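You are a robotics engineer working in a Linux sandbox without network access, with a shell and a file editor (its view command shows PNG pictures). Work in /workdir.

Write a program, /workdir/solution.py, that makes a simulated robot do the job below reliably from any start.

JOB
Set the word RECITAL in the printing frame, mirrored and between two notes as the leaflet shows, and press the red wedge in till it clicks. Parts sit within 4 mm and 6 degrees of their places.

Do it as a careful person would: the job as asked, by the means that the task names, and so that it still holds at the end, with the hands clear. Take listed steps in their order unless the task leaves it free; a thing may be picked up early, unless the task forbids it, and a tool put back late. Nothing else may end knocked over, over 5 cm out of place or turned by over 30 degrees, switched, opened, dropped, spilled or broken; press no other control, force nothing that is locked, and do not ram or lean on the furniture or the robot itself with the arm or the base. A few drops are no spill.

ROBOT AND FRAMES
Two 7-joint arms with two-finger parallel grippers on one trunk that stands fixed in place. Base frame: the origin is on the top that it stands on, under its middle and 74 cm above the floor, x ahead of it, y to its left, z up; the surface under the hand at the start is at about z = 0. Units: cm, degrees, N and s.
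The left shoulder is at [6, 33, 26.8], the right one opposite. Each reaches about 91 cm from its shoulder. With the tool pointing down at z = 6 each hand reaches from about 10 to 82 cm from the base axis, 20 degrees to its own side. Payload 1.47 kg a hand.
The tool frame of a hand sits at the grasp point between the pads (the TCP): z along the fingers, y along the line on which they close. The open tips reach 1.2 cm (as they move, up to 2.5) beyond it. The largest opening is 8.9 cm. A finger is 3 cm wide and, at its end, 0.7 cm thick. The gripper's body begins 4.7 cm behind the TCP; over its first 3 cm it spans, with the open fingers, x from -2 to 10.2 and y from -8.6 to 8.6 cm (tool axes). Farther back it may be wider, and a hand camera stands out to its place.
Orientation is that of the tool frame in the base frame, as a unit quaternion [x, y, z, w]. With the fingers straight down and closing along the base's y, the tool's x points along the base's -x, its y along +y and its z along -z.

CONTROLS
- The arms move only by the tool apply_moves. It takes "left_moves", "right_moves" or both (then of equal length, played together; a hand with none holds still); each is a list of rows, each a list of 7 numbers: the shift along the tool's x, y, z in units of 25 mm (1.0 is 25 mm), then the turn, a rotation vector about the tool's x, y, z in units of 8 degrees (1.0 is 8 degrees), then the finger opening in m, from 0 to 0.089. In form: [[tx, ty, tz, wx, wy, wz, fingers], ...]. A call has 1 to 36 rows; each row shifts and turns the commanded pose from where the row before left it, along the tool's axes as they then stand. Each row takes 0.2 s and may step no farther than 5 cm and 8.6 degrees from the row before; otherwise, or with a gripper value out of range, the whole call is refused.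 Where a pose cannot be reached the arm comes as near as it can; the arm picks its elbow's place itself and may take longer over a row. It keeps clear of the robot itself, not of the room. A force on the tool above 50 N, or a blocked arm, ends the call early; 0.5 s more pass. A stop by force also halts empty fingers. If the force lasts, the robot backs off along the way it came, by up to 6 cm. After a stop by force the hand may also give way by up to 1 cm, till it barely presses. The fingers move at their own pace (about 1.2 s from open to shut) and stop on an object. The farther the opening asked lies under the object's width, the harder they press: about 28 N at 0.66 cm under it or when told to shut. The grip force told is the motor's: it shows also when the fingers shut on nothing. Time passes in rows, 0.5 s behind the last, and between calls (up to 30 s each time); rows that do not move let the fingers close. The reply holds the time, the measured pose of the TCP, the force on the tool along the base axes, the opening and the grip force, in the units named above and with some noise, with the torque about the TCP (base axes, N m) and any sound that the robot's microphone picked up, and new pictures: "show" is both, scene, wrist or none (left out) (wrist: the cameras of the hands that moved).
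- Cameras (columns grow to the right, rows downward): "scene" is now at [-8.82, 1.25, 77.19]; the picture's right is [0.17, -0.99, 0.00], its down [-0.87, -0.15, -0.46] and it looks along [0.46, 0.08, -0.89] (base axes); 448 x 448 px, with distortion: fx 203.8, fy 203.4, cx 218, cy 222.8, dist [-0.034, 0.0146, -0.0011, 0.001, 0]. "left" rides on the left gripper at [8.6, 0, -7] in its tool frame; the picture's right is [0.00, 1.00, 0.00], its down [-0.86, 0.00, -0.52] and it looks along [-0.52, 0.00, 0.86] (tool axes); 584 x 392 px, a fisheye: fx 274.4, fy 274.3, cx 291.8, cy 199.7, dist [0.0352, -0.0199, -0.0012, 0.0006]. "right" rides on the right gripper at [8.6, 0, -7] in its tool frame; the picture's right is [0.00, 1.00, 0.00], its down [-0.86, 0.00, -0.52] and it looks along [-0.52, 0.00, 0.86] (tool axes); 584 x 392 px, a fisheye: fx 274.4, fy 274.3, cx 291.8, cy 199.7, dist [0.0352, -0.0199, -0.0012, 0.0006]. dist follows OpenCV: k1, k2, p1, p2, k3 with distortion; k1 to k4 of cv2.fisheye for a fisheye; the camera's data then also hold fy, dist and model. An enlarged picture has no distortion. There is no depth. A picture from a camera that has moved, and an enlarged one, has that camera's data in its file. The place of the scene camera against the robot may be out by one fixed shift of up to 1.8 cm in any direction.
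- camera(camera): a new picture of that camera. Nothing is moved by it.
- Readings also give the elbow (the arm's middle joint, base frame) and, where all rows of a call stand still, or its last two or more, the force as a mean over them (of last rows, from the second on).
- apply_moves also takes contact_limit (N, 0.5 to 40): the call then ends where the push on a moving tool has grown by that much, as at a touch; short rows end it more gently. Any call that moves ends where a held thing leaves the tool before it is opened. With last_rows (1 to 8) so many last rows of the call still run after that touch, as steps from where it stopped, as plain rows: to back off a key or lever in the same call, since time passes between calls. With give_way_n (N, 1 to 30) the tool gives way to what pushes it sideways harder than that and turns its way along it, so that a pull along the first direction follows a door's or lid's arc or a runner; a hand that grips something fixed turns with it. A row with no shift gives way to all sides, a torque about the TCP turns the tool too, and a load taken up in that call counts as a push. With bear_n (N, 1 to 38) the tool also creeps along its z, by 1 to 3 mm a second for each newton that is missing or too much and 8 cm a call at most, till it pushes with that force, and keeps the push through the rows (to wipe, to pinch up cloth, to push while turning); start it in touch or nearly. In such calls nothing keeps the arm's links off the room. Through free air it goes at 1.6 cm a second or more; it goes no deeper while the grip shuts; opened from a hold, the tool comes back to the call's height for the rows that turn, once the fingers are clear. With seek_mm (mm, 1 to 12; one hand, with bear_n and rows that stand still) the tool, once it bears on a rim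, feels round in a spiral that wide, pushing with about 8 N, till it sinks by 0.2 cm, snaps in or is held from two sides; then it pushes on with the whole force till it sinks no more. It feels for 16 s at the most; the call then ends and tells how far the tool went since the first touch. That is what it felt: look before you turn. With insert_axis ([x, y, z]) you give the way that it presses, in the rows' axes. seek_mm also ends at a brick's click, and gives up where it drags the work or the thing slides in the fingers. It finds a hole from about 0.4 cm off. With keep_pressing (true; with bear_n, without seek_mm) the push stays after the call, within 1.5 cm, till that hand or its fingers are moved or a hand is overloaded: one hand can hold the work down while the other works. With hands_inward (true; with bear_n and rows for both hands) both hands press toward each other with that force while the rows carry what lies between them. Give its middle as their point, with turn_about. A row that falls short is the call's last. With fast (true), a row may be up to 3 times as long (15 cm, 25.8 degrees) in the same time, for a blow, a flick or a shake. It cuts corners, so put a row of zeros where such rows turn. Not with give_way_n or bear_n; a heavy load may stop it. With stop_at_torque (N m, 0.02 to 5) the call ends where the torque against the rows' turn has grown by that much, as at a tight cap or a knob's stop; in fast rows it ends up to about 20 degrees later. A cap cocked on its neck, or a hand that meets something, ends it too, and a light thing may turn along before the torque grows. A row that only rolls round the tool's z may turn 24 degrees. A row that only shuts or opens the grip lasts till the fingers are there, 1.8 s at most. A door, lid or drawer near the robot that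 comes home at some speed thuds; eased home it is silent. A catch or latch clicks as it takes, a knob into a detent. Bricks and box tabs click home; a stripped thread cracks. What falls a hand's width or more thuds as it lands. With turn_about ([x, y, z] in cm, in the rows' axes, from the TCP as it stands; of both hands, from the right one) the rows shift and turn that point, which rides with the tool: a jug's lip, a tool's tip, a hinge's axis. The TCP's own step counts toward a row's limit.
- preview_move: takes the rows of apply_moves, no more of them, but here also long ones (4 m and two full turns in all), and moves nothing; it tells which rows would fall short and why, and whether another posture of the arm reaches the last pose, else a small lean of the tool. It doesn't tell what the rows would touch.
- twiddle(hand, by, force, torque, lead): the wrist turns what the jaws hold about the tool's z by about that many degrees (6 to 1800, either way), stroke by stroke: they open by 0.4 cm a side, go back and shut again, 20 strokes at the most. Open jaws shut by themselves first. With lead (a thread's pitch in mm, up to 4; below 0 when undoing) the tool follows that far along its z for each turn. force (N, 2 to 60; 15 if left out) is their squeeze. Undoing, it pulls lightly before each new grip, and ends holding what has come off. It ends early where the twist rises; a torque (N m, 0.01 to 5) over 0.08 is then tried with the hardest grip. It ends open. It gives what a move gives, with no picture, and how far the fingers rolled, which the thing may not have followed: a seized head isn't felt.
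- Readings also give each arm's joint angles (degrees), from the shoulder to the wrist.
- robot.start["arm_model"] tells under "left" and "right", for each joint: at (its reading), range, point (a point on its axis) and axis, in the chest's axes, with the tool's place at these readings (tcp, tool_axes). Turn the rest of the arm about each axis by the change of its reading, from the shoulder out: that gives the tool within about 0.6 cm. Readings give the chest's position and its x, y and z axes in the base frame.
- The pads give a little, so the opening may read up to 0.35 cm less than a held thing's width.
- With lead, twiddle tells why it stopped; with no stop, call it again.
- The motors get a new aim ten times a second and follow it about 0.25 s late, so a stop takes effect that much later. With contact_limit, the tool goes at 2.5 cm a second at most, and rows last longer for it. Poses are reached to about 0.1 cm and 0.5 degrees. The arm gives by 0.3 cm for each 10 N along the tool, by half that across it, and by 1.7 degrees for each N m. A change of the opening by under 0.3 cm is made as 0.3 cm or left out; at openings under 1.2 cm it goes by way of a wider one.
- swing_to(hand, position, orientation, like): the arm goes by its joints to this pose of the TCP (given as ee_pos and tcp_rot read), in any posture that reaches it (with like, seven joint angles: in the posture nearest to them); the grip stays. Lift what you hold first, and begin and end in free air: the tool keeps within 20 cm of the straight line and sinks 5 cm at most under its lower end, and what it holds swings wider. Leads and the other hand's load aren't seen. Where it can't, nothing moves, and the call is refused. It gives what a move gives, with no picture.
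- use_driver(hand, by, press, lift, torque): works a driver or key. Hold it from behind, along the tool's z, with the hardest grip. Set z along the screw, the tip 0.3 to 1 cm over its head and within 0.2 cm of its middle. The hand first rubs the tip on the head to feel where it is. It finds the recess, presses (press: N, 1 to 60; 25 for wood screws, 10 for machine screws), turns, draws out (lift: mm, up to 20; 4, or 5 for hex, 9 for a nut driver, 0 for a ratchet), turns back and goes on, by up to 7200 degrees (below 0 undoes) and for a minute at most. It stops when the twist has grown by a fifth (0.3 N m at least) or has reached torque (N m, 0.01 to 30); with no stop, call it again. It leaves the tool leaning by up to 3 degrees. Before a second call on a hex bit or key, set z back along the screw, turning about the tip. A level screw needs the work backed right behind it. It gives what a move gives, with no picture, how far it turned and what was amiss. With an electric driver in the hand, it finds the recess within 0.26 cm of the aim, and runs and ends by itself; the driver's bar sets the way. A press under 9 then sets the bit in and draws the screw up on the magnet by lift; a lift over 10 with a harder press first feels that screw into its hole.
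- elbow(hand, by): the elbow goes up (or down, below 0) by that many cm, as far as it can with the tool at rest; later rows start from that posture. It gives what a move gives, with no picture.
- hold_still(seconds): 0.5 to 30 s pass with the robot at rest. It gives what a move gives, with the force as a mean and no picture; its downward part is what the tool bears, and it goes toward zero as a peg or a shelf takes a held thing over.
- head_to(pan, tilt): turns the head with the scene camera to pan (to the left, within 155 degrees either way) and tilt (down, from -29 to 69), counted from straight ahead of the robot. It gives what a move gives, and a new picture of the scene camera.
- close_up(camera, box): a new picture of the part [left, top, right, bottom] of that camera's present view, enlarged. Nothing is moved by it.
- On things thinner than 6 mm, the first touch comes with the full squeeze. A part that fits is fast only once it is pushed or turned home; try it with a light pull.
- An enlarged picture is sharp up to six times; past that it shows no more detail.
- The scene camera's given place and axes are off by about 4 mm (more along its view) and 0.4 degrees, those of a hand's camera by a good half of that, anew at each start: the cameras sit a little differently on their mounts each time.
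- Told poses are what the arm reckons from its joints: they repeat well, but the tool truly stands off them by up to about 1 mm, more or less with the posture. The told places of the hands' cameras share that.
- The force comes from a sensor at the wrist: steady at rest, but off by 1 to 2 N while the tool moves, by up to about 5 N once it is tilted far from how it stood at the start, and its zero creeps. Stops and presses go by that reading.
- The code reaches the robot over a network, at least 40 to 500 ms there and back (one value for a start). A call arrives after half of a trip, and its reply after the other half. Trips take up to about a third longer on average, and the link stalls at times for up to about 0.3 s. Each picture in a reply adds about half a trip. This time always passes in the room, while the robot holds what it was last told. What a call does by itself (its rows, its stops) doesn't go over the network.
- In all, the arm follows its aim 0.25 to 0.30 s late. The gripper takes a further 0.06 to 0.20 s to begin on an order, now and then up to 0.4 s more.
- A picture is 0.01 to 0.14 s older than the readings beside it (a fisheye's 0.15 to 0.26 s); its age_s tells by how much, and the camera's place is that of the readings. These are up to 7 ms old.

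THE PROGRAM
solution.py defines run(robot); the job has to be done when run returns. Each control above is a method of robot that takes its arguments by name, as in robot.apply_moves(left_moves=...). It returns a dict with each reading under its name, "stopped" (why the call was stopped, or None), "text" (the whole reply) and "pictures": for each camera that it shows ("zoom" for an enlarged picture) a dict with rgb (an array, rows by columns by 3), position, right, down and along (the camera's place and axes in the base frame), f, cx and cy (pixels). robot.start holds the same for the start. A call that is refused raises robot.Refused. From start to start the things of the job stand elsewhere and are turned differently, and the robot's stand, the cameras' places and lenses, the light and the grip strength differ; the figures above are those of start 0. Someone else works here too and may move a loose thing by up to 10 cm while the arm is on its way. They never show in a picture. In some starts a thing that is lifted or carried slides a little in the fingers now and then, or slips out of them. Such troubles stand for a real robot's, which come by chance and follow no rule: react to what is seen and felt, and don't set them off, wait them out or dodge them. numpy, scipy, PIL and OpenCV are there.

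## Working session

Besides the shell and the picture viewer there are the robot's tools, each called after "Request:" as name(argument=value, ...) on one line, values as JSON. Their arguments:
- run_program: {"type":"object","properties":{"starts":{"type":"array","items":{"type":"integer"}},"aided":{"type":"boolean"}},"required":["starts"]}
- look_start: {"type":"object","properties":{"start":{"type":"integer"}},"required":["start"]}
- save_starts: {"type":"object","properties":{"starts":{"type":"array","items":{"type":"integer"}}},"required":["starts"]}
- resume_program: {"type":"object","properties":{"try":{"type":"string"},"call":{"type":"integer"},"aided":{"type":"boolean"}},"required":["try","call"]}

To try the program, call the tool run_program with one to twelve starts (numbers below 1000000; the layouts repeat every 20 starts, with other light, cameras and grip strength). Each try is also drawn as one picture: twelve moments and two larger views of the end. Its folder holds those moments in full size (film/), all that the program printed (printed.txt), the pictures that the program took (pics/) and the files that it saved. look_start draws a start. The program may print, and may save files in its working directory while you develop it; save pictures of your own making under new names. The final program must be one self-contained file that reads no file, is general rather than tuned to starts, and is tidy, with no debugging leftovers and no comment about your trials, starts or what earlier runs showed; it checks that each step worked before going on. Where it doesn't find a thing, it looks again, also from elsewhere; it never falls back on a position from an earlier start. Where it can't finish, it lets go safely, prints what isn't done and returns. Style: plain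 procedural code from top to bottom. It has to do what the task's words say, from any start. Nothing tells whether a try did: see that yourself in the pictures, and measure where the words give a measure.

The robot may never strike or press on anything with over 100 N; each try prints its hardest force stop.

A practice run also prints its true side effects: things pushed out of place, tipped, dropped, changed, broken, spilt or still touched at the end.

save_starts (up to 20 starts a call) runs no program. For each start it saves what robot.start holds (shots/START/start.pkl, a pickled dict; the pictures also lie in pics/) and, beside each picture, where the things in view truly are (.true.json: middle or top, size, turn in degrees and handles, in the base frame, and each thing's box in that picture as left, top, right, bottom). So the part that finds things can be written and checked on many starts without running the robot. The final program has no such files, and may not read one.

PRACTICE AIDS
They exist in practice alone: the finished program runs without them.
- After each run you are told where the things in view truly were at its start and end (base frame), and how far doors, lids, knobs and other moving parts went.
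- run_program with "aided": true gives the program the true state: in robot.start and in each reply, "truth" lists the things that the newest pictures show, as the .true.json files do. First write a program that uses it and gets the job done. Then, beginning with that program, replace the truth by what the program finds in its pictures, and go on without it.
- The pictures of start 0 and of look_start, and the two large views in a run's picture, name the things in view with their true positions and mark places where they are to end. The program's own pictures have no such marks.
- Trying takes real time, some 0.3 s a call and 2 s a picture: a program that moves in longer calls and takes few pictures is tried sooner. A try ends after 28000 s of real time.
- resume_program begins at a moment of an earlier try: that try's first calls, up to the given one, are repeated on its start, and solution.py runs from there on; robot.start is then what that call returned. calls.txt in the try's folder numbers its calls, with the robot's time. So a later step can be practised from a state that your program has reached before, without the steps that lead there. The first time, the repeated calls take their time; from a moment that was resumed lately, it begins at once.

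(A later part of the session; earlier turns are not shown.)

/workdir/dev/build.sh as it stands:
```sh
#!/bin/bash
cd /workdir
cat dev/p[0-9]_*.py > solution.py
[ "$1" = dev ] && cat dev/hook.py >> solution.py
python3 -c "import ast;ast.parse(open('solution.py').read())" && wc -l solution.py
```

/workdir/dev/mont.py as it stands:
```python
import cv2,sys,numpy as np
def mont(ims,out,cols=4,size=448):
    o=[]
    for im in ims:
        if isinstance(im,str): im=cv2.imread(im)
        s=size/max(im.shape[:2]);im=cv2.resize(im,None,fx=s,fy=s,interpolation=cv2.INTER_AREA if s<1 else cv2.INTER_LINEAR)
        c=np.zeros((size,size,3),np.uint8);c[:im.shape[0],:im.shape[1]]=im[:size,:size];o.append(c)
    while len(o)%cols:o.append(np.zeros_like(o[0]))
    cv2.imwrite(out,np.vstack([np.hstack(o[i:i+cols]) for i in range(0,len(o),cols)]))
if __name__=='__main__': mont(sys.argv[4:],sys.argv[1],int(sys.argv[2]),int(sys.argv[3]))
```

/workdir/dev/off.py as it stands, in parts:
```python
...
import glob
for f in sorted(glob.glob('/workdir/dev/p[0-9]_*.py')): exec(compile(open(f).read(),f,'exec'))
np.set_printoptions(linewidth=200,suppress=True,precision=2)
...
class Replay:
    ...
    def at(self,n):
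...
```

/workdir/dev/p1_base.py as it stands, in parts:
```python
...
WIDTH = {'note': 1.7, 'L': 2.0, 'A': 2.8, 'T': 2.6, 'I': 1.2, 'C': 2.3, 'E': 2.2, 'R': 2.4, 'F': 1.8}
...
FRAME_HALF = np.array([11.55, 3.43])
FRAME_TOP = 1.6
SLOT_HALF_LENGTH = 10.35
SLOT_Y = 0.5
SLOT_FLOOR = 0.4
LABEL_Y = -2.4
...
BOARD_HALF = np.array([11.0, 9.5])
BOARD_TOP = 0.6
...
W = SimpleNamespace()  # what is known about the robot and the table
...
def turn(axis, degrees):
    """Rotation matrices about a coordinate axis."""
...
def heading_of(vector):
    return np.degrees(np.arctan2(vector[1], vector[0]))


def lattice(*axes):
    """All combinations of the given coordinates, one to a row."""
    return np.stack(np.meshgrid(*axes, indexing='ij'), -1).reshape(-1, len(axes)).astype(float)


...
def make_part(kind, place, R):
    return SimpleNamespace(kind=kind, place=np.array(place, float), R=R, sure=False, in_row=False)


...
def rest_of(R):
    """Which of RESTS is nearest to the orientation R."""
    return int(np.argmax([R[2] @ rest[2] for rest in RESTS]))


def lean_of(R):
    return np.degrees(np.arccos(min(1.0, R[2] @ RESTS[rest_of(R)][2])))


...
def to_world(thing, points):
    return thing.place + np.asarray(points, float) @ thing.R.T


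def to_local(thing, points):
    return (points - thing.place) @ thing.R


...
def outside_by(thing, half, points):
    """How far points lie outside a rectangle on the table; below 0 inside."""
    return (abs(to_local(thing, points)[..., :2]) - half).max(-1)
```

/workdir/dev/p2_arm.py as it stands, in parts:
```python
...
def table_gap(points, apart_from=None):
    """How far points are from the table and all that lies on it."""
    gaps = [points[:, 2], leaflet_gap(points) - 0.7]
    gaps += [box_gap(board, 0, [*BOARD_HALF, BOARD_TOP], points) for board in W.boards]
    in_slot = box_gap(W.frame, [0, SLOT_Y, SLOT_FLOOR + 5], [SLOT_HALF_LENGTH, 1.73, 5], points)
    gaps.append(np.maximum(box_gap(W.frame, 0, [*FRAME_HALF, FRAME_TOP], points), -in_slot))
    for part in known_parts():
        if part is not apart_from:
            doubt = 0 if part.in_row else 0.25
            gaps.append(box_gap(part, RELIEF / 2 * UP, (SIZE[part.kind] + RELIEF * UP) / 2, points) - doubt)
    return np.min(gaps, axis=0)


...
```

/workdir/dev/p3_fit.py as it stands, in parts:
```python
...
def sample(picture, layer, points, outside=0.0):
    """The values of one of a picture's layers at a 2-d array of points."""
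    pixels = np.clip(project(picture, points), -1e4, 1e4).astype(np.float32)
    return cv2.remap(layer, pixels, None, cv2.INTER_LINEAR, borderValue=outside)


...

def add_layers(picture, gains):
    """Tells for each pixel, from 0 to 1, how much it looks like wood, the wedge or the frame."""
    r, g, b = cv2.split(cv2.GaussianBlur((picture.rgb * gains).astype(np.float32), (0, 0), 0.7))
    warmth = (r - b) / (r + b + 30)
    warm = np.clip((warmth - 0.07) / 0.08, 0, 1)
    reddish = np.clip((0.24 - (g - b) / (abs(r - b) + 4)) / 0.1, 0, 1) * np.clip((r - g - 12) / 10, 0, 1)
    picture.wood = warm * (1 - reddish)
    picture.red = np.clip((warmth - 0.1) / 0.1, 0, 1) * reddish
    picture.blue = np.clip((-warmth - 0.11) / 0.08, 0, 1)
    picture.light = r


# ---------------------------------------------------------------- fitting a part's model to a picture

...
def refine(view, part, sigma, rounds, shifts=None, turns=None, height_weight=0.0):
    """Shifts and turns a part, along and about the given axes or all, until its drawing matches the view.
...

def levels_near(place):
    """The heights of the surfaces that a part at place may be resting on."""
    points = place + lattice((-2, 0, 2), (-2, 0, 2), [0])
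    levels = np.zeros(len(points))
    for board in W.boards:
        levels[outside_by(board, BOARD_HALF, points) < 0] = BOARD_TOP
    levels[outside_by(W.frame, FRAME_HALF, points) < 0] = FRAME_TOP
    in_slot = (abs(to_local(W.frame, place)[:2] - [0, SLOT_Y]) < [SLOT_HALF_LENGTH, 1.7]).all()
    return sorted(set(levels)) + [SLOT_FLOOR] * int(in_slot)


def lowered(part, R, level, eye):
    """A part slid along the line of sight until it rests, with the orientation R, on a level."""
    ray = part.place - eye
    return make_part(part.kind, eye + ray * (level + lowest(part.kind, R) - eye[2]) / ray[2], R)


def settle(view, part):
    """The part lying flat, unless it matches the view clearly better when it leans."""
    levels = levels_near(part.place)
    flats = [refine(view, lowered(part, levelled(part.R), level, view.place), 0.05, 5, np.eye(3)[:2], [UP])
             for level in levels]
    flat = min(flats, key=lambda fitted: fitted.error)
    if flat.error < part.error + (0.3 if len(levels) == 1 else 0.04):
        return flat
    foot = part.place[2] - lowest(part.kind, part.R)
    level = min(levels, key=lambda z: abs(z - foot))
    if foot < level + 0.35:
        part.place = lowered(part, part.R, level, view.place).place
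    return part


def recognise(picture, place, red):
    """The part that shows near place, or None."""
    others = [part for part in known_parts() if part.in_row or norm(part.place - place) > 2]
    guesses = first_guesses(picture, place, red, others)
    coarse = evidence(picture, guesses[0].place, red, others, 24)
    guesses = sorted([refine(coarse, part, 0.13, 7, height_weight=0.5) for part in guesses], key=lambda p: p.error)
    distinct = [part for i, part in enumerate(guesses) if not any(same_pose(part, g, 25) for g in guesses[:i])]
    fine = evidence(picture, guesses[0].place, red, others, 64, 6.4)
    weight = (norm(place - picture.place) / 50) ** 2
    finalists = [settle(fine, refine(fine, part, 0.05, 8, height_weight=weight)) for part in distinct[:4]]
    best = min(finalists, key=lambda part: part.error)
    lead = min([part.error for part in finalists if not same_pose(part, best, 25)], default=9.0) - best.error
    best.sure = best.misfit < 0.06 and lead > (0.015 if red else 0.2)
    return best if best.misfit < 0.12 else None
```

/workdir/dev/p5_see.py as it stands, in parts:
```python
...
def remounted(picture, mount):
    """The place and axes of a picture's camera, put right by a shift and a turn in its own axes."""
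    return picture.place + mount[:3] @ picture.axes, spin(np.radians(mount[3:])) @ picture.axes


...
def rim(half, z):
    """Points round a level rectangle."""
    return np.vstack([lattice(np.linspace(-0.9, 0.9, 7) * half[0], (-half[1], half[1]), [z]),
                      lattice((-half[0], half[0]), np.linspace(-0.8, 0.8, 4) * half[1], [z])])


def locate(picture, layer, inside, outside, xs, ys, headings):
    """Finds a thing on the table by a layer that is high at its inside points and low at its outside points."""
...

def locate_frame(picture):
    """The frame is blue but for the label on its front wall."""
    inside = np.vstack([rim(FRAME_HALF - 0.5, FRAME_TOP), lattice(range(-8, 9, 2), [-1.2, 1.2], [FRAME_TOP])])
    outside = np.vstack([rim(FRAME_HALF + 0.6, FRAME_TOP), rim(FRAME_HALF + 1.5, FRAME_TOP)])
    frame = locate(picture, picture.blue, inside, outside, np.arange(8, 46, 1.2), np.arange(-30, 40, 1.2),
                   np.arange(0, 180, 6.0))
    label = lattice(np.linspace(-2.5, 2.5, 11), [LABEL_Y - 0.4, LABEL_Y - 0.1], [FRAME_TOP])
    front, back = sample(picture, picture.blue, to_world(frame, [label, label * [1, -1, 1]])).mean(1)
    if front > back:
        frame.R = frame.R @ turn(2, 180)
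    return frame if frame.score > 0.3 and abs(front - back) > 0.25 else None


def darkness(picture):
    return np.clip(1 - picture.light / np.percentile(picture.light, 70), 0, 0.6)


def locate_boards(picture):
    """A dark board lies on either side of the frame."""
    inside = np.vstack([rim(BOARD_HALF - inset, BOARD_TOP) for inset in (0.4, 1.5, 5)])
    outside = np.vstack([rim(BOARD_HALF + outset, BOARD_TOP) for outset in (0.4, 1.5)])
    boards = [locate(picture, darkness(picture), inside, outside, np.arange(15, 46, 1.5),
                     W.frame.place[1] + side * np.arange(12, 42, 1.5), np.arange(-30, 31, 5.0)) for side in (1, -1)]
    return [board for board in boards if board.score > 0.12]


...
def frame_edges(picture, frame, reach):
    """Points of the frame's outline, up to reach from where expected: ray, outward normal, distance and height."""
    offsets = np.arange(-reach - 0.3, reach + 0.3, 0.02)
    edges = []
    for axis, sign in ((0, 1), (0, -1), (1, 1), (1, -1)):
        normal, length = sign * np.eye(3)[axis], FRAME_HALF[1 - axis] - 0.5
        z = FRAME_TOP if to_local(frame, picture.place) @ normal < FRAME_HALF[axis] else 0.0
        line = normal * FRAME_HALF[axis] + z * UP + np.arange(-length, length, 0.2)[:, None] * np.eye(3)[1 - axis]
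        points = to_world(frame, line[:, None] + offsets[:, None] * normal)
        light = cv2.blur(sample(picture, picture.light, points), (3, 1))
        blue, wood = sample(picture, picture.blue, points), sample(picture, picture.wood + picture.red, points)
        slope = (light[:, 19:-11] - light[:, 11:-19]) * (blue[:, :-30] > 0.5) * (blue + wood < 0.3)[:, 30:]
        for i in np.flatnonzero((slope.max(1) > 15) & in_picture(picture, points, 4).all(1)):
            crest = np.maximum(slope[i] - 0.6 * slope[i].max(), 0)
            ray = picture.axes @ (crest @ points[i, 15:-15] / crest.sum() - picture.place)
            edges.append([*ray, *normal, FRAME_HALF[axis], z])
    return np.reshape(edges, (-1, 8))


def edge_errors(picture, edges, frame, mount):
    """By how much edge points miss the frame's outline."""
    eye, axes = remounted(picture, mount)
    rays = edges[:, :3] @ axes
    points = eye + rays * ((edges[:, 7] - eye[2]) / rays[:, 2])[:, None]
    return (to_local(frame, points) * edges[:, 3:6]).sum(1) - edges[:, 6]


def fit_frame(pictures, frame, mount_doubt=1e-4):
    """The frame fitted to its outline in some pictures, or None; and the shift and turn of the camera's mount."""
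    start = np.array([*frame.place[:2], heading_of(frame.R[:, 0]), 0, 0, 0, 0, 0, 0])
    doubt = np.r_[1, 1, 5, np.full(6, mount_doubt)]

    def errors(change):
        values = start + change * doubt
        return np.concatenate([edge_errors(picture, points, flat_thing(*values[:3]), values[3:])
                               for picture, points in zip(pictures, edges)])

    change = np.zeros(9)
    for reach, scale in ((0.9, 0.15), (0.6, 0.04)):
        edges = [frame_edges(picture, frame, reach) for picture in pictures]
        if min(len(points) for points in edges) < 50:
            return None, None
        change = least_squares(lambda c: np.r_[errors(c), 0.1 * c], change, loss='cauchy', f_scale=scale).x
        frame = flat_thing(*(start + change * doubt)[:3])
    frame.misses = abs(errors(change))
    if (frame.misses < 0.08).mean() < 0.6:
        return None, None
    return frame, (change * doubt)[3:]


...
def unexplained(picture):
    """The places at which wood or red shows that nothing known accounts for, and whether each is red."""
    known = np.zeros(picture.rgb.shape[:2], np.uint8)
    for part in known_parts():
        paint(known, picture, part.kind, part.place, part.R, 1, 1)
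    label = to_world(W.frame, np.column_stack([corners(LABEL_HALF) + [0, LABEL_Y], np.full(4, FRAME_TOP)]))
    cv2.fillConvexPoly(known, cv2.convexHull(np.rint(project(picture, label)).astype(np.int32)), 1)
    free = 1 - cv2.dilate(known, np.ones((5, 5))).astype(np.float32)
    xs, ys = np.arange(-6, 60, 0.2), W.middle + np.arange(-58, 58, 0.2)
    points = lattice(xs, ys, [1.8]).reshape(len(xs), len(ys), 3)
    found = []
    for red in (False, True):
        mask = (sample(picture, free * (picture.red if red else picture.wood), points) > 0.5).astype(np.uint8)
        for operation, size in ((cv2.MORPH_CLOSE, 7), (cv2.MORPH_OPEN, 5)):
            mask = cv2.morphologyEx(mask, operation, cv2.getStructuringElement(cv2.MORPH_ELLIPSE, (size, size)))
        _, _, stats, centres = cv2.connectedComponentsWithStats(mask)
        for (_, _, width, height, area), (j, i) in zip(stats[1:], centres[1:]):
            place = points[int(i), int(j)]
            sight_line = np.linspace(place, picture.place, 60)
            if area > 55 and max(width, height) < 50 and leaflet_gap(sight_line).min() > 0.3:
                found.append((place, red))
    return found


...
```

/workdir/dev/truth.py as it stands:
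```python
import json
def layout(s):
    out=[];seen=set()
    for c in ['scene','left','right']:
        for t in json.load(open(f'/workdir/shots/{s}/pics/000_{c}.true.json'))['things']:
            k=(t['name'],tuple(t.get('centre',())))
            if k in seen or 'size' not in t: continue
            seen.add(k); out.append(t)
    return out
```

View /workdir/v/z.png

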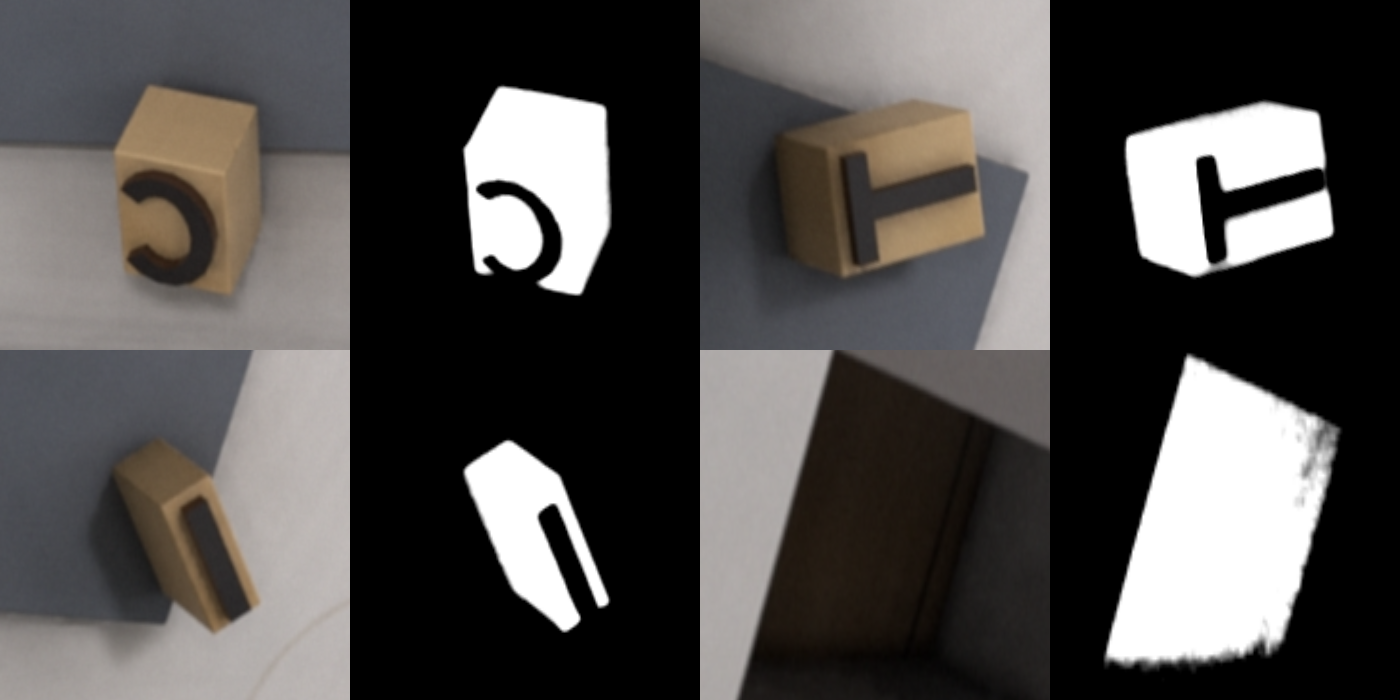

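```bash
cd /workdir; python3 - <<'E'
s=open('dev/p3_fit.py').read()
a=s.index('def add_layers');b=s.index('# ---------------------------------------------------------------- fitting')
s=s[:a]+'''def add_layers(picture, gains):
    """Tells for each pixel, from 0 to 1, how much it looks like wood or the wedge; and how light and unlike blue."""
    r, g, b = cv2.split(cv2.GaussianBlur((picture.rgb * gains).astype(np.float32), (0, 0), 0.7))
    warmth = (r - b) / (r + b + 130)
    reddish = np.clip((0.24 - (g - b) / (abs(r - b) + 4)) / 0.1, 0, 1) * np.clip((r - g - 12) / 10, 0, 1)
    picture.wood = np.clip((warmth - 0.055) / 0.055, 0, 1) * (1 - reddish)
    picture.red = np.clip((warmth - 0.08) / 0.08, 0, 1) * reddish
    picture.light = r
    picture.unblue = 2.5 * r - 1.5 * b


'''+s[b:]
a=s.index('def levels_near');b=s.index('def lowered')
s=s[:a]+'''def ground(points):
    """The heights of the table, a board or the frame at points."""
    heights = np.zeros(len(points))
    for board in W.boards:
        heights[outside_by(board, BOARD_HALF, points) < 0] = BOARD_TOP
    heights[outside_by(W.frame, FRAME_HALF, points) < 0] = FRAME_TOP
    heights[(abs(to_local(W.frame, points)[:, :2] - [0, SLOT_Y]) < SLOT_HALF).all(1)] = SLOT_FLOOR
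    return heights


def levels_near(place):
    return np.unique(ground(place + lattice((-2, 0, 2), (-2, 0, 2), [0])))


'''+s[b:]
s=s.replace("""    flat = min(flats, key=lambda fitted: fitted.error)
""","""    astray = ground(np.array([flat.place for flat in flats])) != levels
    flat = flats[np.argmin([flat.error for flat in flats] + 0.2 * astray)]
""")
s=s.replace("""    guesses = sorted([refine(coarse, part, 0.13, 7, height_weight=0.5) for part in guesses], key=lambda p: p.error)
""","""    guesses = [refine(coarse, part, 0.13, 7, height_weight=0.5) for part in guesses]
    best = min(guesses, key=lambda part: part.error)
    halves = [np.eye(3)] + [turn(axis, 180) for axis in ([0] if red else [2] if rest_of(best.R) == 0 else [])]
    for kind in ['wedge'] if red else WIDTH:
        guesses += [refine(coarse, make_part(kind, best.place, best.R @ half), 0.13, 5, height_weight=0.5)
                    for half in halves]
    guesses.sort(key=lambda part: part.error)
""")
s=s.replace("[:14]]","[:12]]")
s=s.replace("""    best.sure = best.misfit < 0.06 and lead > (0.015 if red else 0.2)
    return best if best.misfit < 0.12 else None""","""    best.sure = best.misfit < 0.03 and lead > (0.015 if red else 0.2)
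    best.lead = lead
    return best if best.misfit < 0.06 else None""")
open('dev/p3_fit.py','w').write(s)
import glob
for f in glob.glob('dev/p[0-9]_*.py'):
    s=open(f).read()
    s=s.replace("SLOT_HALF_LENGTH = 10.35","SLOT_HALF = np.array([10.35, 1.73])").replace("[SLOT_HALF_LENGTH, 1.73, 5]","[*SLOT_HALF, 5]").replace("SLOT_HALF_LENGTH","SLOT_HALF[0]")
    open(f,'w').write(s)
s=open('dev/p5_see.py').read()
a=s.index('def locate_frame');b=s.index('def locate_boards')
s=s[:a]+'''def darkness(picture, layer):
    return np.clip(1 - layer / np.percentile(picture.light, 70), 0, 0.8)


def locate_frame(picture):
    """The frame is dark blue but for the light label on its front wall."""
    inside = np.vstack([rim(FRAME_HALF - 0.5, FRAME_TOP), lattice(range(-8, 9, 2), [-1.2, 1.2], [FRAME_TOP])])
    outside = np.vstack([rim(FRAME_HALF + 0.6, FRAME_TOP), rim(FRAME_HALF + 1.5, FRAME_TOP)])
    dark = darkness(picture, picture.unblue)
    frame = locate(picture, dark, inside, outside, np.arange(10, 46, 1.2), np.arange(-30, 40, 1.2), np.arange(0, 180, 6.0))
    label = lattice(np.linspace(-2.5, 2.5, 11), [LABEL_Y - 0.4, LABEL_Y - 0.1], [FRAME_TOP])
    front, back = sample(picture, dark, to_world(frame, [label, label * [1, -1, 1]])).mean(1)
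    if front > back:
        frame.R = frame.R @ turn(2, 180)
    frame.label = front, back
    return frame if frame.score > 0.25 and abs(front - back) > 0.2 else None


'''+s[b:]
s=s.replace("darkness(picture), inside","darkness(picture, picture.light), inside")
s=s.replace("""        light = cv2.blur(sample(picture, picture.light, points), (3, 1))
        blue, wood = sample(picture, picture.blue, points), sample(picture, picture.wood + picture.red, points)
        slope = (light[:, 19:-11] - light[:, 11:-19]) * (blue[:, :-30] > 0.5) * (blue + wood < 0.3)[:, 30:]
""","""        light = cv2.blur(sample(picture, picture.unblue, points), (3, 1))
        no_wood = sample(picture, picture.wood + picture.red, points) < 0.3
        slope = (light[:, 19:-11] - light[:, 11:-19]) * no_wood[:, 15:-15] * no_wood[:, 30:]
""")
s=s.replace("""            crest = np.maximum(slope[i] - 0.6 * slope[i].max(), 0)
""","""            crest = np.maximum(slope[i] - 0.6 * slope[i].max(), 0) * (abs(offsets - offsets[slope[i].argmax()]) < 0.2)[:-30]
""")
s=s.replace("xs, ys = np.arange(-6, 60, 0.2), W.middle + np.arange(-58, 58, 0.2)","xs, ys = np.arange(-6, W.leaflet.place[0], 0.2), W.middle + np.arange(-52, 52, 0.2)")
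open('dev/p5_see.py','w').write(s)
E
cat > /tmp/t3.py <<'E'
exec(open('/workdir/dev/off.py').read())
r=Replay(8)
h,p=r.at(10);f=locate_frame(p);print(f.place,heading_of(f.R[:,0]),f.score,f.label)
ims=[]
for grp in ((27,29,32),(38,40,43),(49,51,54)):
    pics=[r.at(n)[1] for n in grp]
    f,m=fit_frame(pics,W.frame,0.25)
    print(f.place,heading_of(f.R[:,0]),m,np.median(f.misses),(f.misses<0.08).mean())
    for p in pics:
        p.place,p.axes=remounted(p,m)
        e=frame_edges(p,f,0.6);er=edge_errors(p,e,f,np.zeros(6))
        print('   ',[('%d %.3f+-%.3f z%.1f'%(k.sum(),np.median(er[k]),1.5*np.median(abs(er[k]-np.median(er[k]))),e[k,7][0])) for nn in ((1,0),(-1,0),(0,1),(0,-1)) for k in [(e[:,3]==nn[0])&(e[:,4]==nn[1])] if k.any()])
        g,_=fit_frame([p],f);print('      single',(g.place-f.place)@f.R,heading_of(g.R[:,0]))
for n in range(11,24):
    h,p=r.at(n);bx=r.log[n]['args']['box']
    ray=np.array([(292-p.centre[0])/p.f[0],(292-p.centre[1])/p.f[1],1])@p.axes;pl=p.place+ray*(1.8-p.place[2])/ray[2]
    t=time.time();q=recognise(p,pl,n==23)
    print(n,pl,q and (q.kind,q.place,lean_of(q.R),round(q.misfit,3),round(q.lead,2)),'%.1f'%(time.time()-t))
E
python3 /tmp/t3.py
```

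```text
[22.53  5.6   0.  ] -110.00000000000001 0.6584962837276347 (np.float32(0.79999995), np.float32(0.0))
[22.41  5.43  0.  ] -109.89367272067925 [-0.21 -0.03  0.26  0.01 -0.22  0.69] 0.012755257034491763 0.8855989232839838
    ['30 -0.004+-0.008 z1.6', '30 -0.000+-0.009 z1.6', '14 -0.163+-0.011 z0.0', '106 0.023+-0.031 z1.6']
      single [-0.   -0.02  0.  ] -109.9303313183165
    ['30 0.032+-0.041 z1.6', '30 -0.017+-0.012 z1.6', '111 0.012+-0.013 z1.6', '111 -0.002+-0.011 z1.6']
      single [0.02 0.01 0.  ] -109.83415202738378
    ['30 -0.025+-0.013 z1.6', '30 -0.002+-0.009 z1.6', '111 0.017+-0.019 z1.6', '111 0.004+-0.009 z1.6']
      single [-0.01  0.    0.  ] -109.93826793807823
[22.42  5.45  0.  ] -110.6658270132401 [-0.1  -0.05  0.26  0.03  0.08 -0.06] 0.012264479572780651 0.8950201884253028
    ['30 -0.010+-0.008 z1.6', '30 -0.015+-0.009 z1.6', '19 -0.153+-0.015 z0.0', '102 0.010+-0.016 z1.6']
      single [ 0.   -0.01  0.  ] -110.62029154866372
    ['30 0.048+-0.046 z1.6', '30 0.005+-0.016 z1.6', '111 0.016+-0.014 z1.6', '111 0.003+-0.011 z1.6']
      single [0.01 0.01 0.  ] -110.61480947995474
    ['30 -0.047+-0.011 z1.6', '30 -0.003+-0.006 z1.6', '111 0.008+-0.022 z1.6', '111 0.001+-0.012 z1.6']
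      single [-0.02  0.    0.  ] -110.73122118546517
[22.42  5.44  0.  ] -110.61604681427056 [-0.08 -0.02  0.26 -0.02  0.05 -0.  ] 0.014486038497302012 0.9071332436069987
    ['30 -0.012+-0.007 z1.6', '30 -0.011+-0.016 z1.6', '11 -0.159+-0.016 z0.0', '111 0.024+-0.031 z1.6']
      single [ 0.   -0.02  0.  ] -110.55894718117337
    ['30 0.016+-0.045 z1.6', '30 -0.035+-0.015 z1.6', '111 0.013+-0.013 z1.6', '111 -0.000+-0.010 z1.6']
      single [0.02 0.01 0.  ] -110.57215964832791
    ['30 -0.018+-0.019 z1.6', '30 0.007+-0.006 z1.6', '111 0.017+-0.018 z1.6', '111 0.005+-0.011 z1.6']
      single [-0.01  0.    0.  ] -110.6660891790242
11 [ 17.29 -12.73   1.8 ] ('L', array([ 18.48, -11.55,   1.6 ]), np.float64(0.0), np.float64(0.005), np.float64(0.86)) 1.1
12 [ 18.42 -22.43   1.8 ] ('E', array([ 19.95, -20.61,   1.6 ]), np.float64(0.0), np.float64(0.009), np.float64(0.88)) 1.1
13 [17.72 38.86  1.8 ] ('T', array([19.84, 37.27,  1.11]), np.float64(2.9101821219459003), np.float64(0.007), np.float64(1.15)) 1.1
14 [20.75 25.76  1.8 ] ('R', array([21.95, 24.96,  1.6 ]), np.float64(0.0), np.float64(0.017), np.float64(1.6)) 1.0
15 [27.53 27.35  1.8 ] ('F', array([28.44, 26.52,  1.6 ]), np.float64(0.0), np.float64(0.016), np.float64(1.08)) 1.0
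16 [ 27.97 -17.36   1.8 ] ('note', array([ 28.73, -16.1 ,   1.6 ]), np.float64(0.0), np.float64(0.004), np.float64(0.62)) 1.1
17 [34.02 62.31  1.8 ] None 1.2
18 [36.5 30.1  1.8] ('note', array([36.68, 29.25,  1.6 ]), np.float64(0.0), np.float64(0.015), np.float64(0.67)) 1.1
19 [38.06 24.27  1.8 ] ('A', array([38.13, 23.39,  1.6 ]), np.float64(0.0), np.float64(0.007), np.float64(1.65)) 1.1
20 [38.62 39.6   1.8 ] ('I', array([38.79, 38.5 ,  1.03]), np.float64(2.094958091125839), np.float64(0.005), np.float64(1.0)) 1.1
21 [ 40.38 -19.51   1.8 ] ('C', array([ 40.05, -18.07,   1.54]), np.float64(17.355537755441436), np.float64(0.003), np.float64(0.53)) 1.1
22 [62.25 44.71  1.8 ] None 1.1
23 [ 25.9  -25.31   1.8 ] ('wedge', array([ 26.92, -23.61,   1.4 ]), np.float64(0.0), np.float64(0.003), np.float64(0.05)) 0.3
```

```bash
cd /workdir; python3 - <<'E'
s=open('dev/p3_fit.py').read()
s=s.replace("if flat.error < part.error + (0.3 if len(levels) == 1 else 0.04):","if flat.error < part.error + (0.3 if len(levels) == 1 or lean_of(part.R) < 6 else 0.04):")
open('dev/p3_fit.py','w').write(s)
s=open('dev/p5_see.py').read()
s=s.replace("""    change = np.zeros(9)
    for reach, scale in ((0.9, 0.15), (0.6, 0.04)):""","""    change = np.zeros(9)
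    for reach, scale in ((0.9, 0.1), (0.6, 0.03)):""")
s=s.replace("""        change = least_squares(lambda c: np.r_[errors(c), 0.1 * c], change, loss='cauchy', f_scale=scale).x
""","""        for _ in range(4):
            weights = 1 / np.hypot(1, errors(change) / scale)
            change = least_squares(lambda c: np.r_[errors(c) * weights, 0.2 * c], change, max_nfev=3).x
""")
s=s.replace("doubt = np.r_[1, 1, 5, np.full(6, mount_doubt)]","doubt = np.r_[5, 5, 20, np.full(6, mount_doubt)]")
open('dev/p5_see.py','w').write(s)
E
python3 /tmp/t3.py | grep -v "^ *\['" | head -16; dev/build.sh dev
```

```text
[22.53  5.6   0.  ] -110.00000000000001 0.6584962837276347 (np.float32(0.79999995), np.float32(0.0))
[22.41  5.44  0.  ] -110.58570396121392 [-0.14 -0.03  0.25  0.02 -0.    0.03] 0.013404979596107314 0.882907133243607
      single [-0.01 -0.02  0.  ] -110.71323457321762
      single [0.03 0.   0.  ] -110.50935259911046
      single [-0.  0.  0.] -110.60853032084538
[22.42  5.45  0.  ] -110.61672888720442 [-0.1  -0.04  0.25  0.01  0.06 -0.01] 0.01211531139001698 0.8947368421052632
      single [ 0.   -0.01  0.  ] -110.57049883318322
      single [0.01 0.01 0.  ] -110.56408819811953
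      single [-0.01  0.    0.  ] -110.67870733272258
[22.42  5.44  0.  ] -110.61098470415182 [-0.08 -0.02  0.25 -0.02  0.05  0.  ] 0.014707389133715054 0.9071332436069987
      single [ 0.   -0.02  0.  ] -110.54524826428879
      single [0.03 0.01 0.  ] -110.56733534830431
      single [-0.01  0.    0.  ] -110.65578194602581
11 [ 17.29 -12.73   1.8 ] ('L', array([ 18.48, -11.55,   1.6 ]), np.float64(0.0), np.float64(0.005), np.float64(0.86)) 1.1
12 [ 18.42 -22.43   1.8 ] ('E', array([ 19.95, -20.61,   1.6 ]), np.float64(0.0), np.float64(0.009), np.float64(0.88)) 1.1
13 [17.72 38.86  1.8 ] ('T', array([19.81, 36.9 ,  1.6 ]), np.float64(0.0), np.float64(0.017), np.float64(1.09)) 1.2
1478 solution.py
```

Request:
run_program(starts=[0], aided=true)

```text
start 0: the program ran to its end; ended at 371 s after 200 calls; force stops 0; side effects: type note is still touched; picture: runs/009_start0/film.png
truly, at the start (base frame, cm): printing frame middle [22.4, 5.3, 0.8], turned -110.0 degrees; music note block middle [36.5, 28.7, 1.8], turned 112.0 degrees; letter l block middle [18.5, -11.8, 1.8], turned 85.0 degrees; letter a block middle [37.9, 22.9, 1.8], turned -45.0 degrees; letter t block middle [19.8, 36.3, 1.8], turned -158.0 degrees; letter i block middle [38.3, 37.4, 1.8], turned 124.0 degrees; letter c block middle [40.0, -18.3, 1.7], turned 78.0 degrees; letter e block middle [20.0, -20.8, 1.8], turned 111.0 degrees; letter r block middle [21.9, 24.4, 1.8], turned -119.0 degrees; music note block middle [28.7, -16.3, 1.8], turned 73.0 degrees; red locking wedge middle [26.9, -23.8, 1.4], turned 180.0 degrees; type setting leaflet middle [54.9, -4.9, 13.3], turned -91.0 degrees; letter f block middle [28.3, 26.0, 1.8], turned -97.0 degrees;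 second type board middle [28.5, -20.5, 0.3], turned -90.0 degrees; first type board middle [28.8, 30.0, 0.3], turned -97.0 degrees; blue paint bottle middle [63.0, 33.1, 7.8], turned -68.0 degrees
truly, at the end (base frame, cm): printing frame middle [22.4, 5.3, 0.8], turned -110.0 degrees; music note block middle [26.2, 14.1, 1.9], turned -110.0 degrees; letter l block middle [18.5, -11.8, 1.8], turned 85.0 degrees; letter a block middle [37.9, 22.9, 1.8], turned -45.0 degrees; letter t block middle [19.8, 36.3, 1.8], turned -158.0 degrees; letter i block middle [38.3, 37.4, 1.8], turned 124.0 degrees; letter c block middle [40.0, -18.3, 1.7], turned 78.0 degrees; letter e block middle [20.0, -20.8, 1.8], turned 111.0 degrees; letter r block middle [21.9, 24.4, 1.8], turned -119.0 degrees; music note block middle [30.3, -14.7, 8.7], turned -149.0 degrees; red locking wedge middle [26.9, -23.8, 1.4], turned 176.0 degrees; second type board middle [28.5, -20.5, 0.3], turned -90.0 degrees; type setting leaflet middle [54.9, -4.9, 13.3], turned -91.0 degrees; letter f block middle [28.3, 26.0, 1.8], turned -97.0 degrees
 -150.1 rest 0 lean 2.1 misfit -1.000 sure False TRUE [30.2, -15.0, 8.6] yaw -150.0 tilt 3
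[157 294] plan note ('right', 'set', 'cost 7.3 tilt 0', array([ 35., -25.,   3., 162.,   2.,  43.,   6.]))
[159 295] examine r [ 30.   -14.92   1.6 ] d10 -> note [ 30.07 -14.87   1.75] yaw -149.6 rest 0 lean 0.0 misfit 0.008 sure True TRUE [30.1, -14.8, 1.8] yaw -150.0 tilt 0
[159 295] plan note ('right', 'set', 'cost 7.3 tilt 0', array([ 36., -24.,   2., 161.,   1.,  43.,   6.]))
[166 310] frame (array([22.43,  5.25]), '-110.24', 193, 'med 0.017 in 0.85')  TRUE [22.4, 5.3, 0.8] yaw -110.0 tilt 0
[167 310] held True [ 0.85 -0.05  2.94] [-0.    3.08 -0.  ] planned [ 0.85 -0.    2.76] width 3.38 note [26.21 13.96  8.46] yaw -110.4 rest 0 lean 3.1 misfit -1.000 sure False TRUE [26.3, 14.1, 8.6] yaw -110.0 tilt 0
note: it has shifted too far in the fingers
[169 314] held True [ 0.85 -0.16  2.81] [-0.    1.37 -0.  ] planned [ 0.85 -0.    2.76] width 3.38 note [ 30.02 -15.05   8.47] yaw -149.8 rest 0 lean 1.8 misfit -1.000 sure False TRUE [30.2, -15.0, 8.6] yaw -150.0 tilt 3
[175 326] plan note ('right', 'set', 'cost 7.3 tilt 0', array([ 35., -25.,   3., 162.,   2.,  43.,   6.]))
[177 327] examine r [ 30.   -14.92   1.6 ] d10 -> note [ 30.19 -14.98   1.75] yaw -149.7 rest 0 lean 0.0 misfit 0.004 sure True TRUE [30.3, -14.9, 1.8] yaw -150.0 tilt 0
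[177 327] plan note ('right', 'set', 'cost 7.3 tilt 0', array([ 36., -24.,   1., 161.,   1.,  43.,   6.]))
[184 340] frame (array([22.45,  5.26]), '-110.25', 203, 'med 0.023 in 0.90')  TRUE [22.4, 5.3, 0.8] yaw -110.0 tilt 0
[185 340] held True [0.72 0.08 2.88] [ 0.    2.63 -0.  ] planned [ 0.85 -0.    2.76] width 3.38 note [26.13 13.92  8.48] yaw -110.4 rest 0 lean 2.7 misfit -1.000 sure False TRUE [26.2, 14.1, 8.6] yaw -110.0 tilt 0
note: it has shifted too far in the fingers
[187 345] held True [ 0.75 -0.05  2.86] [ 0.    1.42 -0.  ] planned [ 0.85 -0.    2.76] width 3.38 note [ 29.97 -14.7    8.42] yaw -150.0 rest 0 lean 1.2 misfit -1.000 sure False TRUE [30.2, -14.6, 8.5] yaw -150.0 tilt 3
[193 357] plan note ('right', 'set', 'cost 7.3 tilt 0', array([ 35., -25.,   3., 162.,   2.,  43.,   6.]))
[195 358] examine r [ 30.   -14.92   1.6 ] d10 -> note [ 30.13 -14.87   1.75] yaw -149.6 rest 0 lean 0.0 misfit 0.005 sure True TRUE [30.2, -14.8, 1.8] yaw -150.0 tilt 0
[195 358] plan note ('right', 'set', 'cost 7.3 tilt 0', array([ 36., -24.,   2., 161.,   1.,  43.,   6.]))
Not done: the note could not be set
[200 370] real time 313
```

```bash
cd /workdir; cut -c1-230 runs/009_start0/printed.txt | head -70
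```

```text
[10 23] layout [(array([22.53,  5.47]), np.float64(-110.7), np.float64(0.66)), (array([54.67, -4.87]), np.float64(-91.8), np.float64(0.43)), (array([28.83, 30.13]), np.float64(-7.2), np.float64(0.41)), (array([ 28.33, -20.37]), np
[11 23] examine l [ 18.2  -11.72   1.8 ] d42 -> L [ 18.49 -11.52   1.75] yaw 85.2 rest 0 lean 0.0 misfit 0.005 sure True TRUE [18.5, -11.8, 1.8] yaw 85.0 tilt 0
[12 23] examine l [ 19.8  -20.52   1.8 ] d46 -> E [ 19.95 -20.59   1.75] yaw 110.6 rest 0 lean 0.0 misfit 0.009 sure True TRUE [20.0, -20.8, 1.8] yaw 111.0 tilt 0
[13 23] examine l [19.6  36.68  1.8 ] d50 -> T [19.81 36.89  1.75] yaw -158.3 rest 0 lean 0.0 misfit 0.018 sure True TRUE [19.8, 36.3, 1.8] yaw -158.0 tilt 0
[14 23] examine l [21.6  24.68  1.8 ] d43 -> R [21.95 24.95  1.75] yaw -118.5 rest 0 lean 0.0 misfit 0.015 sure True TRUE [21.9, 24.4, 1.8] yaw -119.0 tilt 0
[15 23] examine l [ 28.4  -16.12   1.8 ] d44 -> note [ 28.73 -16.08   1.75] yaw 72.5 rest 0 lean 0.0 misfit 0.005 sure True TRUE [28.7, -16.3, 1.8] yaw 73.0 tilt 0
[16 23] examine l [28.   26.28  1.8 ] d44 -> F [28.45 26.53  1.75] yaw -96.9 rest 0 lean 0.0 misfit 0.020 sure True TRUE [28.3, 26.0, 1.8] yaw -97.0 tilt 0
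[17 23] examine l [36.4  28.88  1.8 ] d47 -> note [36.69 29.24  1.75] yaw 113.0 rest 0 lean 0.0 misfit 0.015 sure True TRUE [36.5, 28.7, 1.8] yaw 112.0 tilt 0
[18 23] examine l [37.8  23.08  1.8 ] d44 -> A [38.12 23.39  1.75] yaw -44.7 rest 0 lean 0.0 misfit 0.007 sure True TRUE [37.9, 22.9, 1.8] yaw -45.0 tilt 0
[19 23] examine l [38.2  37.68  1.8 ] d52 -> I [38.8  38.48  1.15] yaw 124.6 rest 0 lean 0.0 misfit 0.015 sure True TRUE [38.3, 37.4, 1.8] yaw 124.0 tilt 0
[20 23] examine l [ 39.6  -18.12   1.8 ] d47 -> C [ 40.08 -18.05   1.69] yaw 77.2 rest 0 lean 17.5 misfit 0.003 sure True TRUE [40.0, -18.3, 1.7] yaw 78.0 tilt 17
[21 23] examine l [ 50.4  -44.92   1.8 ] d68 -> None
[22 23] examine l [ 26.8  -23.52   1.8 ] d48 -> wedge [ 26.91 -23.6    1.4 ] yaw 1.4 rest 1 lean 0.0 misfit 0.003 sure True TRUE [26.9, -23.8, 1.4] yaw 180.0 tilt 90
[24 23] examine r [ 50.4  -45.32   1.8 ] d49 -> None
[32 60] frame (array([22.44,  5.44]), '-110.59', 747, 'med 0.012 in 0.90') [-0.15 -0.04  0.26 -0.02 -0.06 -0.02] TRUE [22.4, 5.3, 0.8] yaw -110.0 tilt 0
[39 74] frame (array([22.42,  5.32]), '-110.24', 784, 'med 0.019 in 0.76') [-0.11  0.01 -0.03  0.05  0.05 -0.01] TRUE [22.4, 5.3, 0.8] yaw -110.0 tilt 0
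[41 74] examine l [ 50.2  -44.92   1.8 ] d91 -> None
[41 74] plan note ('left', 'set', 'cost 9.9 tilt 0', array([  9., -22.,  -3., 159.,  -2.,  42., -60.]))
[44 83] examine l [36.69 29.24  1.6 ] d10 -> note [36.44 28.88  1.75] yaw 112.0 rest 0 lean 0.0 misfit 0.007 sure True TRUE [36.5, 28.7, 1.8] yaw 112.0 tilt 0
[44 83] plan note ('left', 'set', 'cost 9.3 tilt 0', array([ 10., -22.,  -4., 160.,  -2.,  43., -60.]))
[52 100] frame (array([22.38,  5.39]), '-110.60', 208, 'med 0.019 in 0.81')  TRUE [22.4, 5.3, 0.8] yaw -110.0 tilt 0
[53 100] held True [ 1.05 -0.05  2.96] [0.   1.97 0.  ] planned [ 0.85 -0.    2.76] width 3.38 note [26.21 14.25  8.38] yaw -110.2 rest 0 lean 2.1 misfit -1.000 sure False TRUE [26.3, 14.3, 8.6] yaw -110.0 tilt 0
[57 107]   stopped apply_moves stopped in row 11 (left hand): the force on the tool changed by as muc [25.79, 12.91, 4.58] [-0.1, 0.1, 0.3]
[57 110] lowered 0 [ 0.31 -0.01  0.  ] z 4.58 [-0.1, 0.1, 0.3]
[58 110]   stopped apply_moves stopped in row 4 (left hand): the force on the tool changed by as much [25.88, 13.13, 4.57] [-0.2, -0.7, 0.0]
[61 116] frame (array([22.39,  5.38]), '-110.62', 253, 'med 0.013 in 0.99')  TRUE [22.4, 5.3, 0.8] yaw -110.0 tilt 0
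[62 116] in slot (array([ 0.31, -0.01,  0.04]), array([ 0.13, -8.91,  0.47])) note [26.09 13.83  1.59] yaw -110.2 rest 0 lean 8.9 misfit 0.022 sure False TRUE [26.2, 14.1, 1.9] yaw -110.0 tilt 0
note: it does not sit right
[66 124] examine l [ 50.2  -44.32   1.8 ] d72 -> None
[66 124] plan note ('right', 'set', 'cost 9.9 tilt 0', array([ 29., -25.,   9., 162.,   6.,  43., 141.]))
[71 137] examine r [ 28.73 -16.08   1.6 ] d10 -> note [ 28.7  -16.25   1.75] yaw 73.0 rest 0 lean 0.0 misfit 0.011 sure True TRUE [28.7, -16.3, 1.8] yaw 73.0 tilt 0
[71 137] plan note ('right', 'set', 'cost 8.9 tilt 0', array([ 31., -26.,   7., 162.,   5.,  43., 141.]))
[78 153] frame (array([22.43,  5.27]), '-110.25', 202, 'med 0.021 in 0.87')  TRUE [22.4, 5.3, 0.8] yaw -110.0 tilt 0
[79 153] held True [ 0.7  -0.04  2.98] [0.   2.92 0.  ] planned [ 0.85 -0.    2.76] width 3.38 note [26.15 13.96  8.41] yaw -110.7 rest 0 lean 2.8 misfit -1.000 sure False TRUE [26.2, 14.1, 8.6] yaw -111.0 tilt 0
note: it has shifted too far in the fingers
[81 156] held True [ 0.74 -0.07  2.9 ] [0.   1.53 0.  ] planned [ 0.85 -0.    2.76] width 3.38 note [ 30.04 -14.9    8.43] yaw -150.3 rest 0 lean 1.4 misfit -1.000 sure False TRUE [30.2, -14.8, 8.6] yaw -150.0 tilt 3
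[87 167] plan note ('right', 'set', 'cost 7.3 tilt 0', array([ 35., -25.,   3., 162.,   2.,  43.,   6.]))
[89 169] examine r [ 30.   -14.92   1.6 ] d10 -> note [ 30.15 -14.91   1.75] yaw -149.3 rest 0 lean 0.0 misfit 0.005 sure True TRUE [30.2, -14.9, 1.8] yaw -150.0 tilt 0
[89 169] plan note ('right', 'set', 'cost 7.3 tilt 0', array([ 36., -24.,   1., 161.,   0.,  43.,   6.]))
[96 183] frame (array([22.41,  5.25]), '-110.24', 205, 'med 0.016 in 0.85')  TRUE [22.4, 5.3, 0.8] yaw -110.0 tilt 0
[97 183] held True [ 0.79 -0.05  2.95] [0.   1.81 0.  ] planned [ 0.85 -0.    2.76] width 3.38 note [26.13 13.87  8.44] yaw -110.4 rest 0 lean 1.9 misfit -1.000 sure False TRUE [26.2, 14.0, 8.6] yaw -111.0 tilt 1
note: it has shifted too far in the fingers
[99 187] held True [ 0.81 -0.12  2.85] [-0.    0.94 -0.  ] planned [ 0.85 -0.    2.76] width 3.38 note [ 30.06 -15.08   8.43] yaw -150.3 rest 0 lean 0.7 misfit -1.000 sure False TRUE [30.2, -15.0, 8.6] yaw -150.0 tilt 2
[105 199] plan note ('right', 'set', 'cost 7.3 tilt 0', array([ 35., -25.,   3., 162.,   2.,  43.,   6.]))
[107 200] examine r [ 30.   -14.92   1.6 ] d10 -> note [ 30.05 -15.02   1.75] yaw -149.7 rest 0 lean 0.0 misfit 0.008 sure True TRUE [30.2, -15.0, 1.8] yaw -150.0 tilt 0
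[107 200] plan note ('right', 'set', 'cost 7.3 tilt 0', array([ 36., -25.,   1., 162.,   1.,  43.,   6.]))
[114 215] frame (array([22.42,  5.26]), '-110.22', 205, 'med 0.016 in 0.85')  TRUE [22.4, 5.3, 0.8] yaw -110.0 tilt 0
[115 215] held True [ 0.74 -0.07  3.04] [-0.    2.02  0.  ] planned [ 0.85 -0.    2.76] width 3.38 note [26.08 13.79  8.29] yaw -110.4 rest 0 lean 2.1 misfit -1.000 sure False TRUE [26.2, 14.0, 8.5] yaw -110.0 tilt 0
note: it has shifted too far in the fingers
[117 219] held True [ 0.78 -0.06  2.95] [-0.    1.02  0.  ] planned [ 0.85 -0.    2.76] width 3.38 note [ 30.09 -14.82   8.37] yaw -149.8 rest 0 lean 1.2 misfit -1.000 sure False TRUE [30.3, -14.7, 8.5] yaw -150.0 tilt 2
[123 232] plan note ('right', 'set', 'cost 7.3 tilt 0', array([ 35., -25.,   3., 162.,   2.,  43.,   6.]))
[124 232] examine r [ 30.   -14.92   1.6 ] d10 -> note [ 30.02 -14.92   1.75] yaw -149.8 rest 0 lean 0.0 misfit 0.006 sure True TRUE [30.1, -14.9, 1.8] yaw -150.0 tilt 0
[124 232] plan note ('right', 'set', 'cost 7.3 tilt 0', array([ 35., -25.,   2., 162.,   1.,  43.,   6.]))
[131 246] frame (array([22.42,  5.26]), '-110.22', 204, 'med 0.021 in 0.90')  TRUE [22.4, 5.3, 0.8] yaw -110.0 tilt 0
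[132 246] held True [ 0.74 -0.05  2.84] [-0.    2.56  0.  ] planned [ 0.85 -0.    2.76] width 3.38 note [26.1  13.81  8.49] yaw -110.4 rest 0 lean 2.7 misfit -1.000 sure False TRUE [26.2, 14.0, 8.6] yaw -110.0 tilt 0
note: it has shifted too far in the fingers
[134 251] held True [ 0.75 -0.04  2.76] [0.   0.66 0.  ] planned [ 0.85 -0.    2.76] width 3.38 note [ 30.03 -14.82   8.51] yaw -149.8 rest 0 lean 1.8 misfit -1.000 sure False TRUE [30.2, -14.8, 8.5] yaw -150.0 tilt 3
[140 263] plan note ('right', 'set', 'cost 7.3 tilt 0', array([ 35., -25.,   3., 162.,   2.,  43.,   6.]))
[141 263] examine r [ 30.   -14.92   1.6 ] d10 -> note [ 30.06 -14.88   1.75] yaw -149.5 rest 0 lean 0.0 misfit 0.006 sure True TRUE [30.1, -14.8, 1.8] yaw -150.0 tilt 0
[141 263] plan note ('right', 'set', 'cost 7.3 tilt 0', array([ 36., -24.,   2., 161.,   1.,  43.,   6.]))
[148 278] frame (array([22.42,  5.25]), '-110.21', 206, 'med 0.019 in 0.78')  TRUE [22.4, 5.3, 0.8] yaw -110.0 tilt 0
[149 278] held True [ 0.66 -0.05  2.92] [-0.    2.39 -0.  ] planned [ 0.85 -0.    2.76] width 3.38 note [26.05 13.75  8.43] yaw -110.2 rest 0 lean 2.3 misfit -1.000 sure False TRUE [26.1, 14.0, 8.6] yaw -110.0 tilt 0
note: it has shifted too far in the fingers
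[151 282] held True [ 0.68 -0.05  2.77] [-0.    0.53 -0.  ] planned [ 0.85 -0.    2.76] width 3.38 note [ 30.07 -15.09   8.55] yaw -150.1 rest 0 lean 2.1 misfit -1.000 sure False TRUE [30.2, -15.0, 8.6] yaw -150.0 tilt 3
[157 294] plan note ('right', 'set', 'cost 7.3 tilt 0', array([ 35., -25.,   3., 162.,   2.,  43.,   6.]))
[159 295] examine r [ 30.   -14.92   1.6 ] d10 -> note [ 30.07 -14.87   1.75] yaw -149.6 rest 0 lean 0.0 misfit 0.008 sure True TRUE [30.1, -14.8, 1.8] yaw -150.0 tilt 0
[159 295] plan note ('right', 'set', 'cost 7.3 tilt 0', array([ 36., -24.,   2., 161.,   1.,  43.,   6.]))
[166 310] frame (array([22.43,  5.25]), '-110.24', 193, 'med 0.017 in 0.85')  TRUE [22.4, 5.3, 0.8] yaw -110.0 tilt 0
[167 310] held True [ 0.85 -0.05  2.94] [-0.    3.08 -0.  ] planned [ 0.85 -0.    2.76] width 3.38 note [26.21 13.96  8.46] yaw -110.4 rest 0 lean 3.1 misfit -1.000 sure False TRUE [26.3, 14.1, 8.6] yaw -110.0 tilt 0
note: it has shifted too far in the fingers
```

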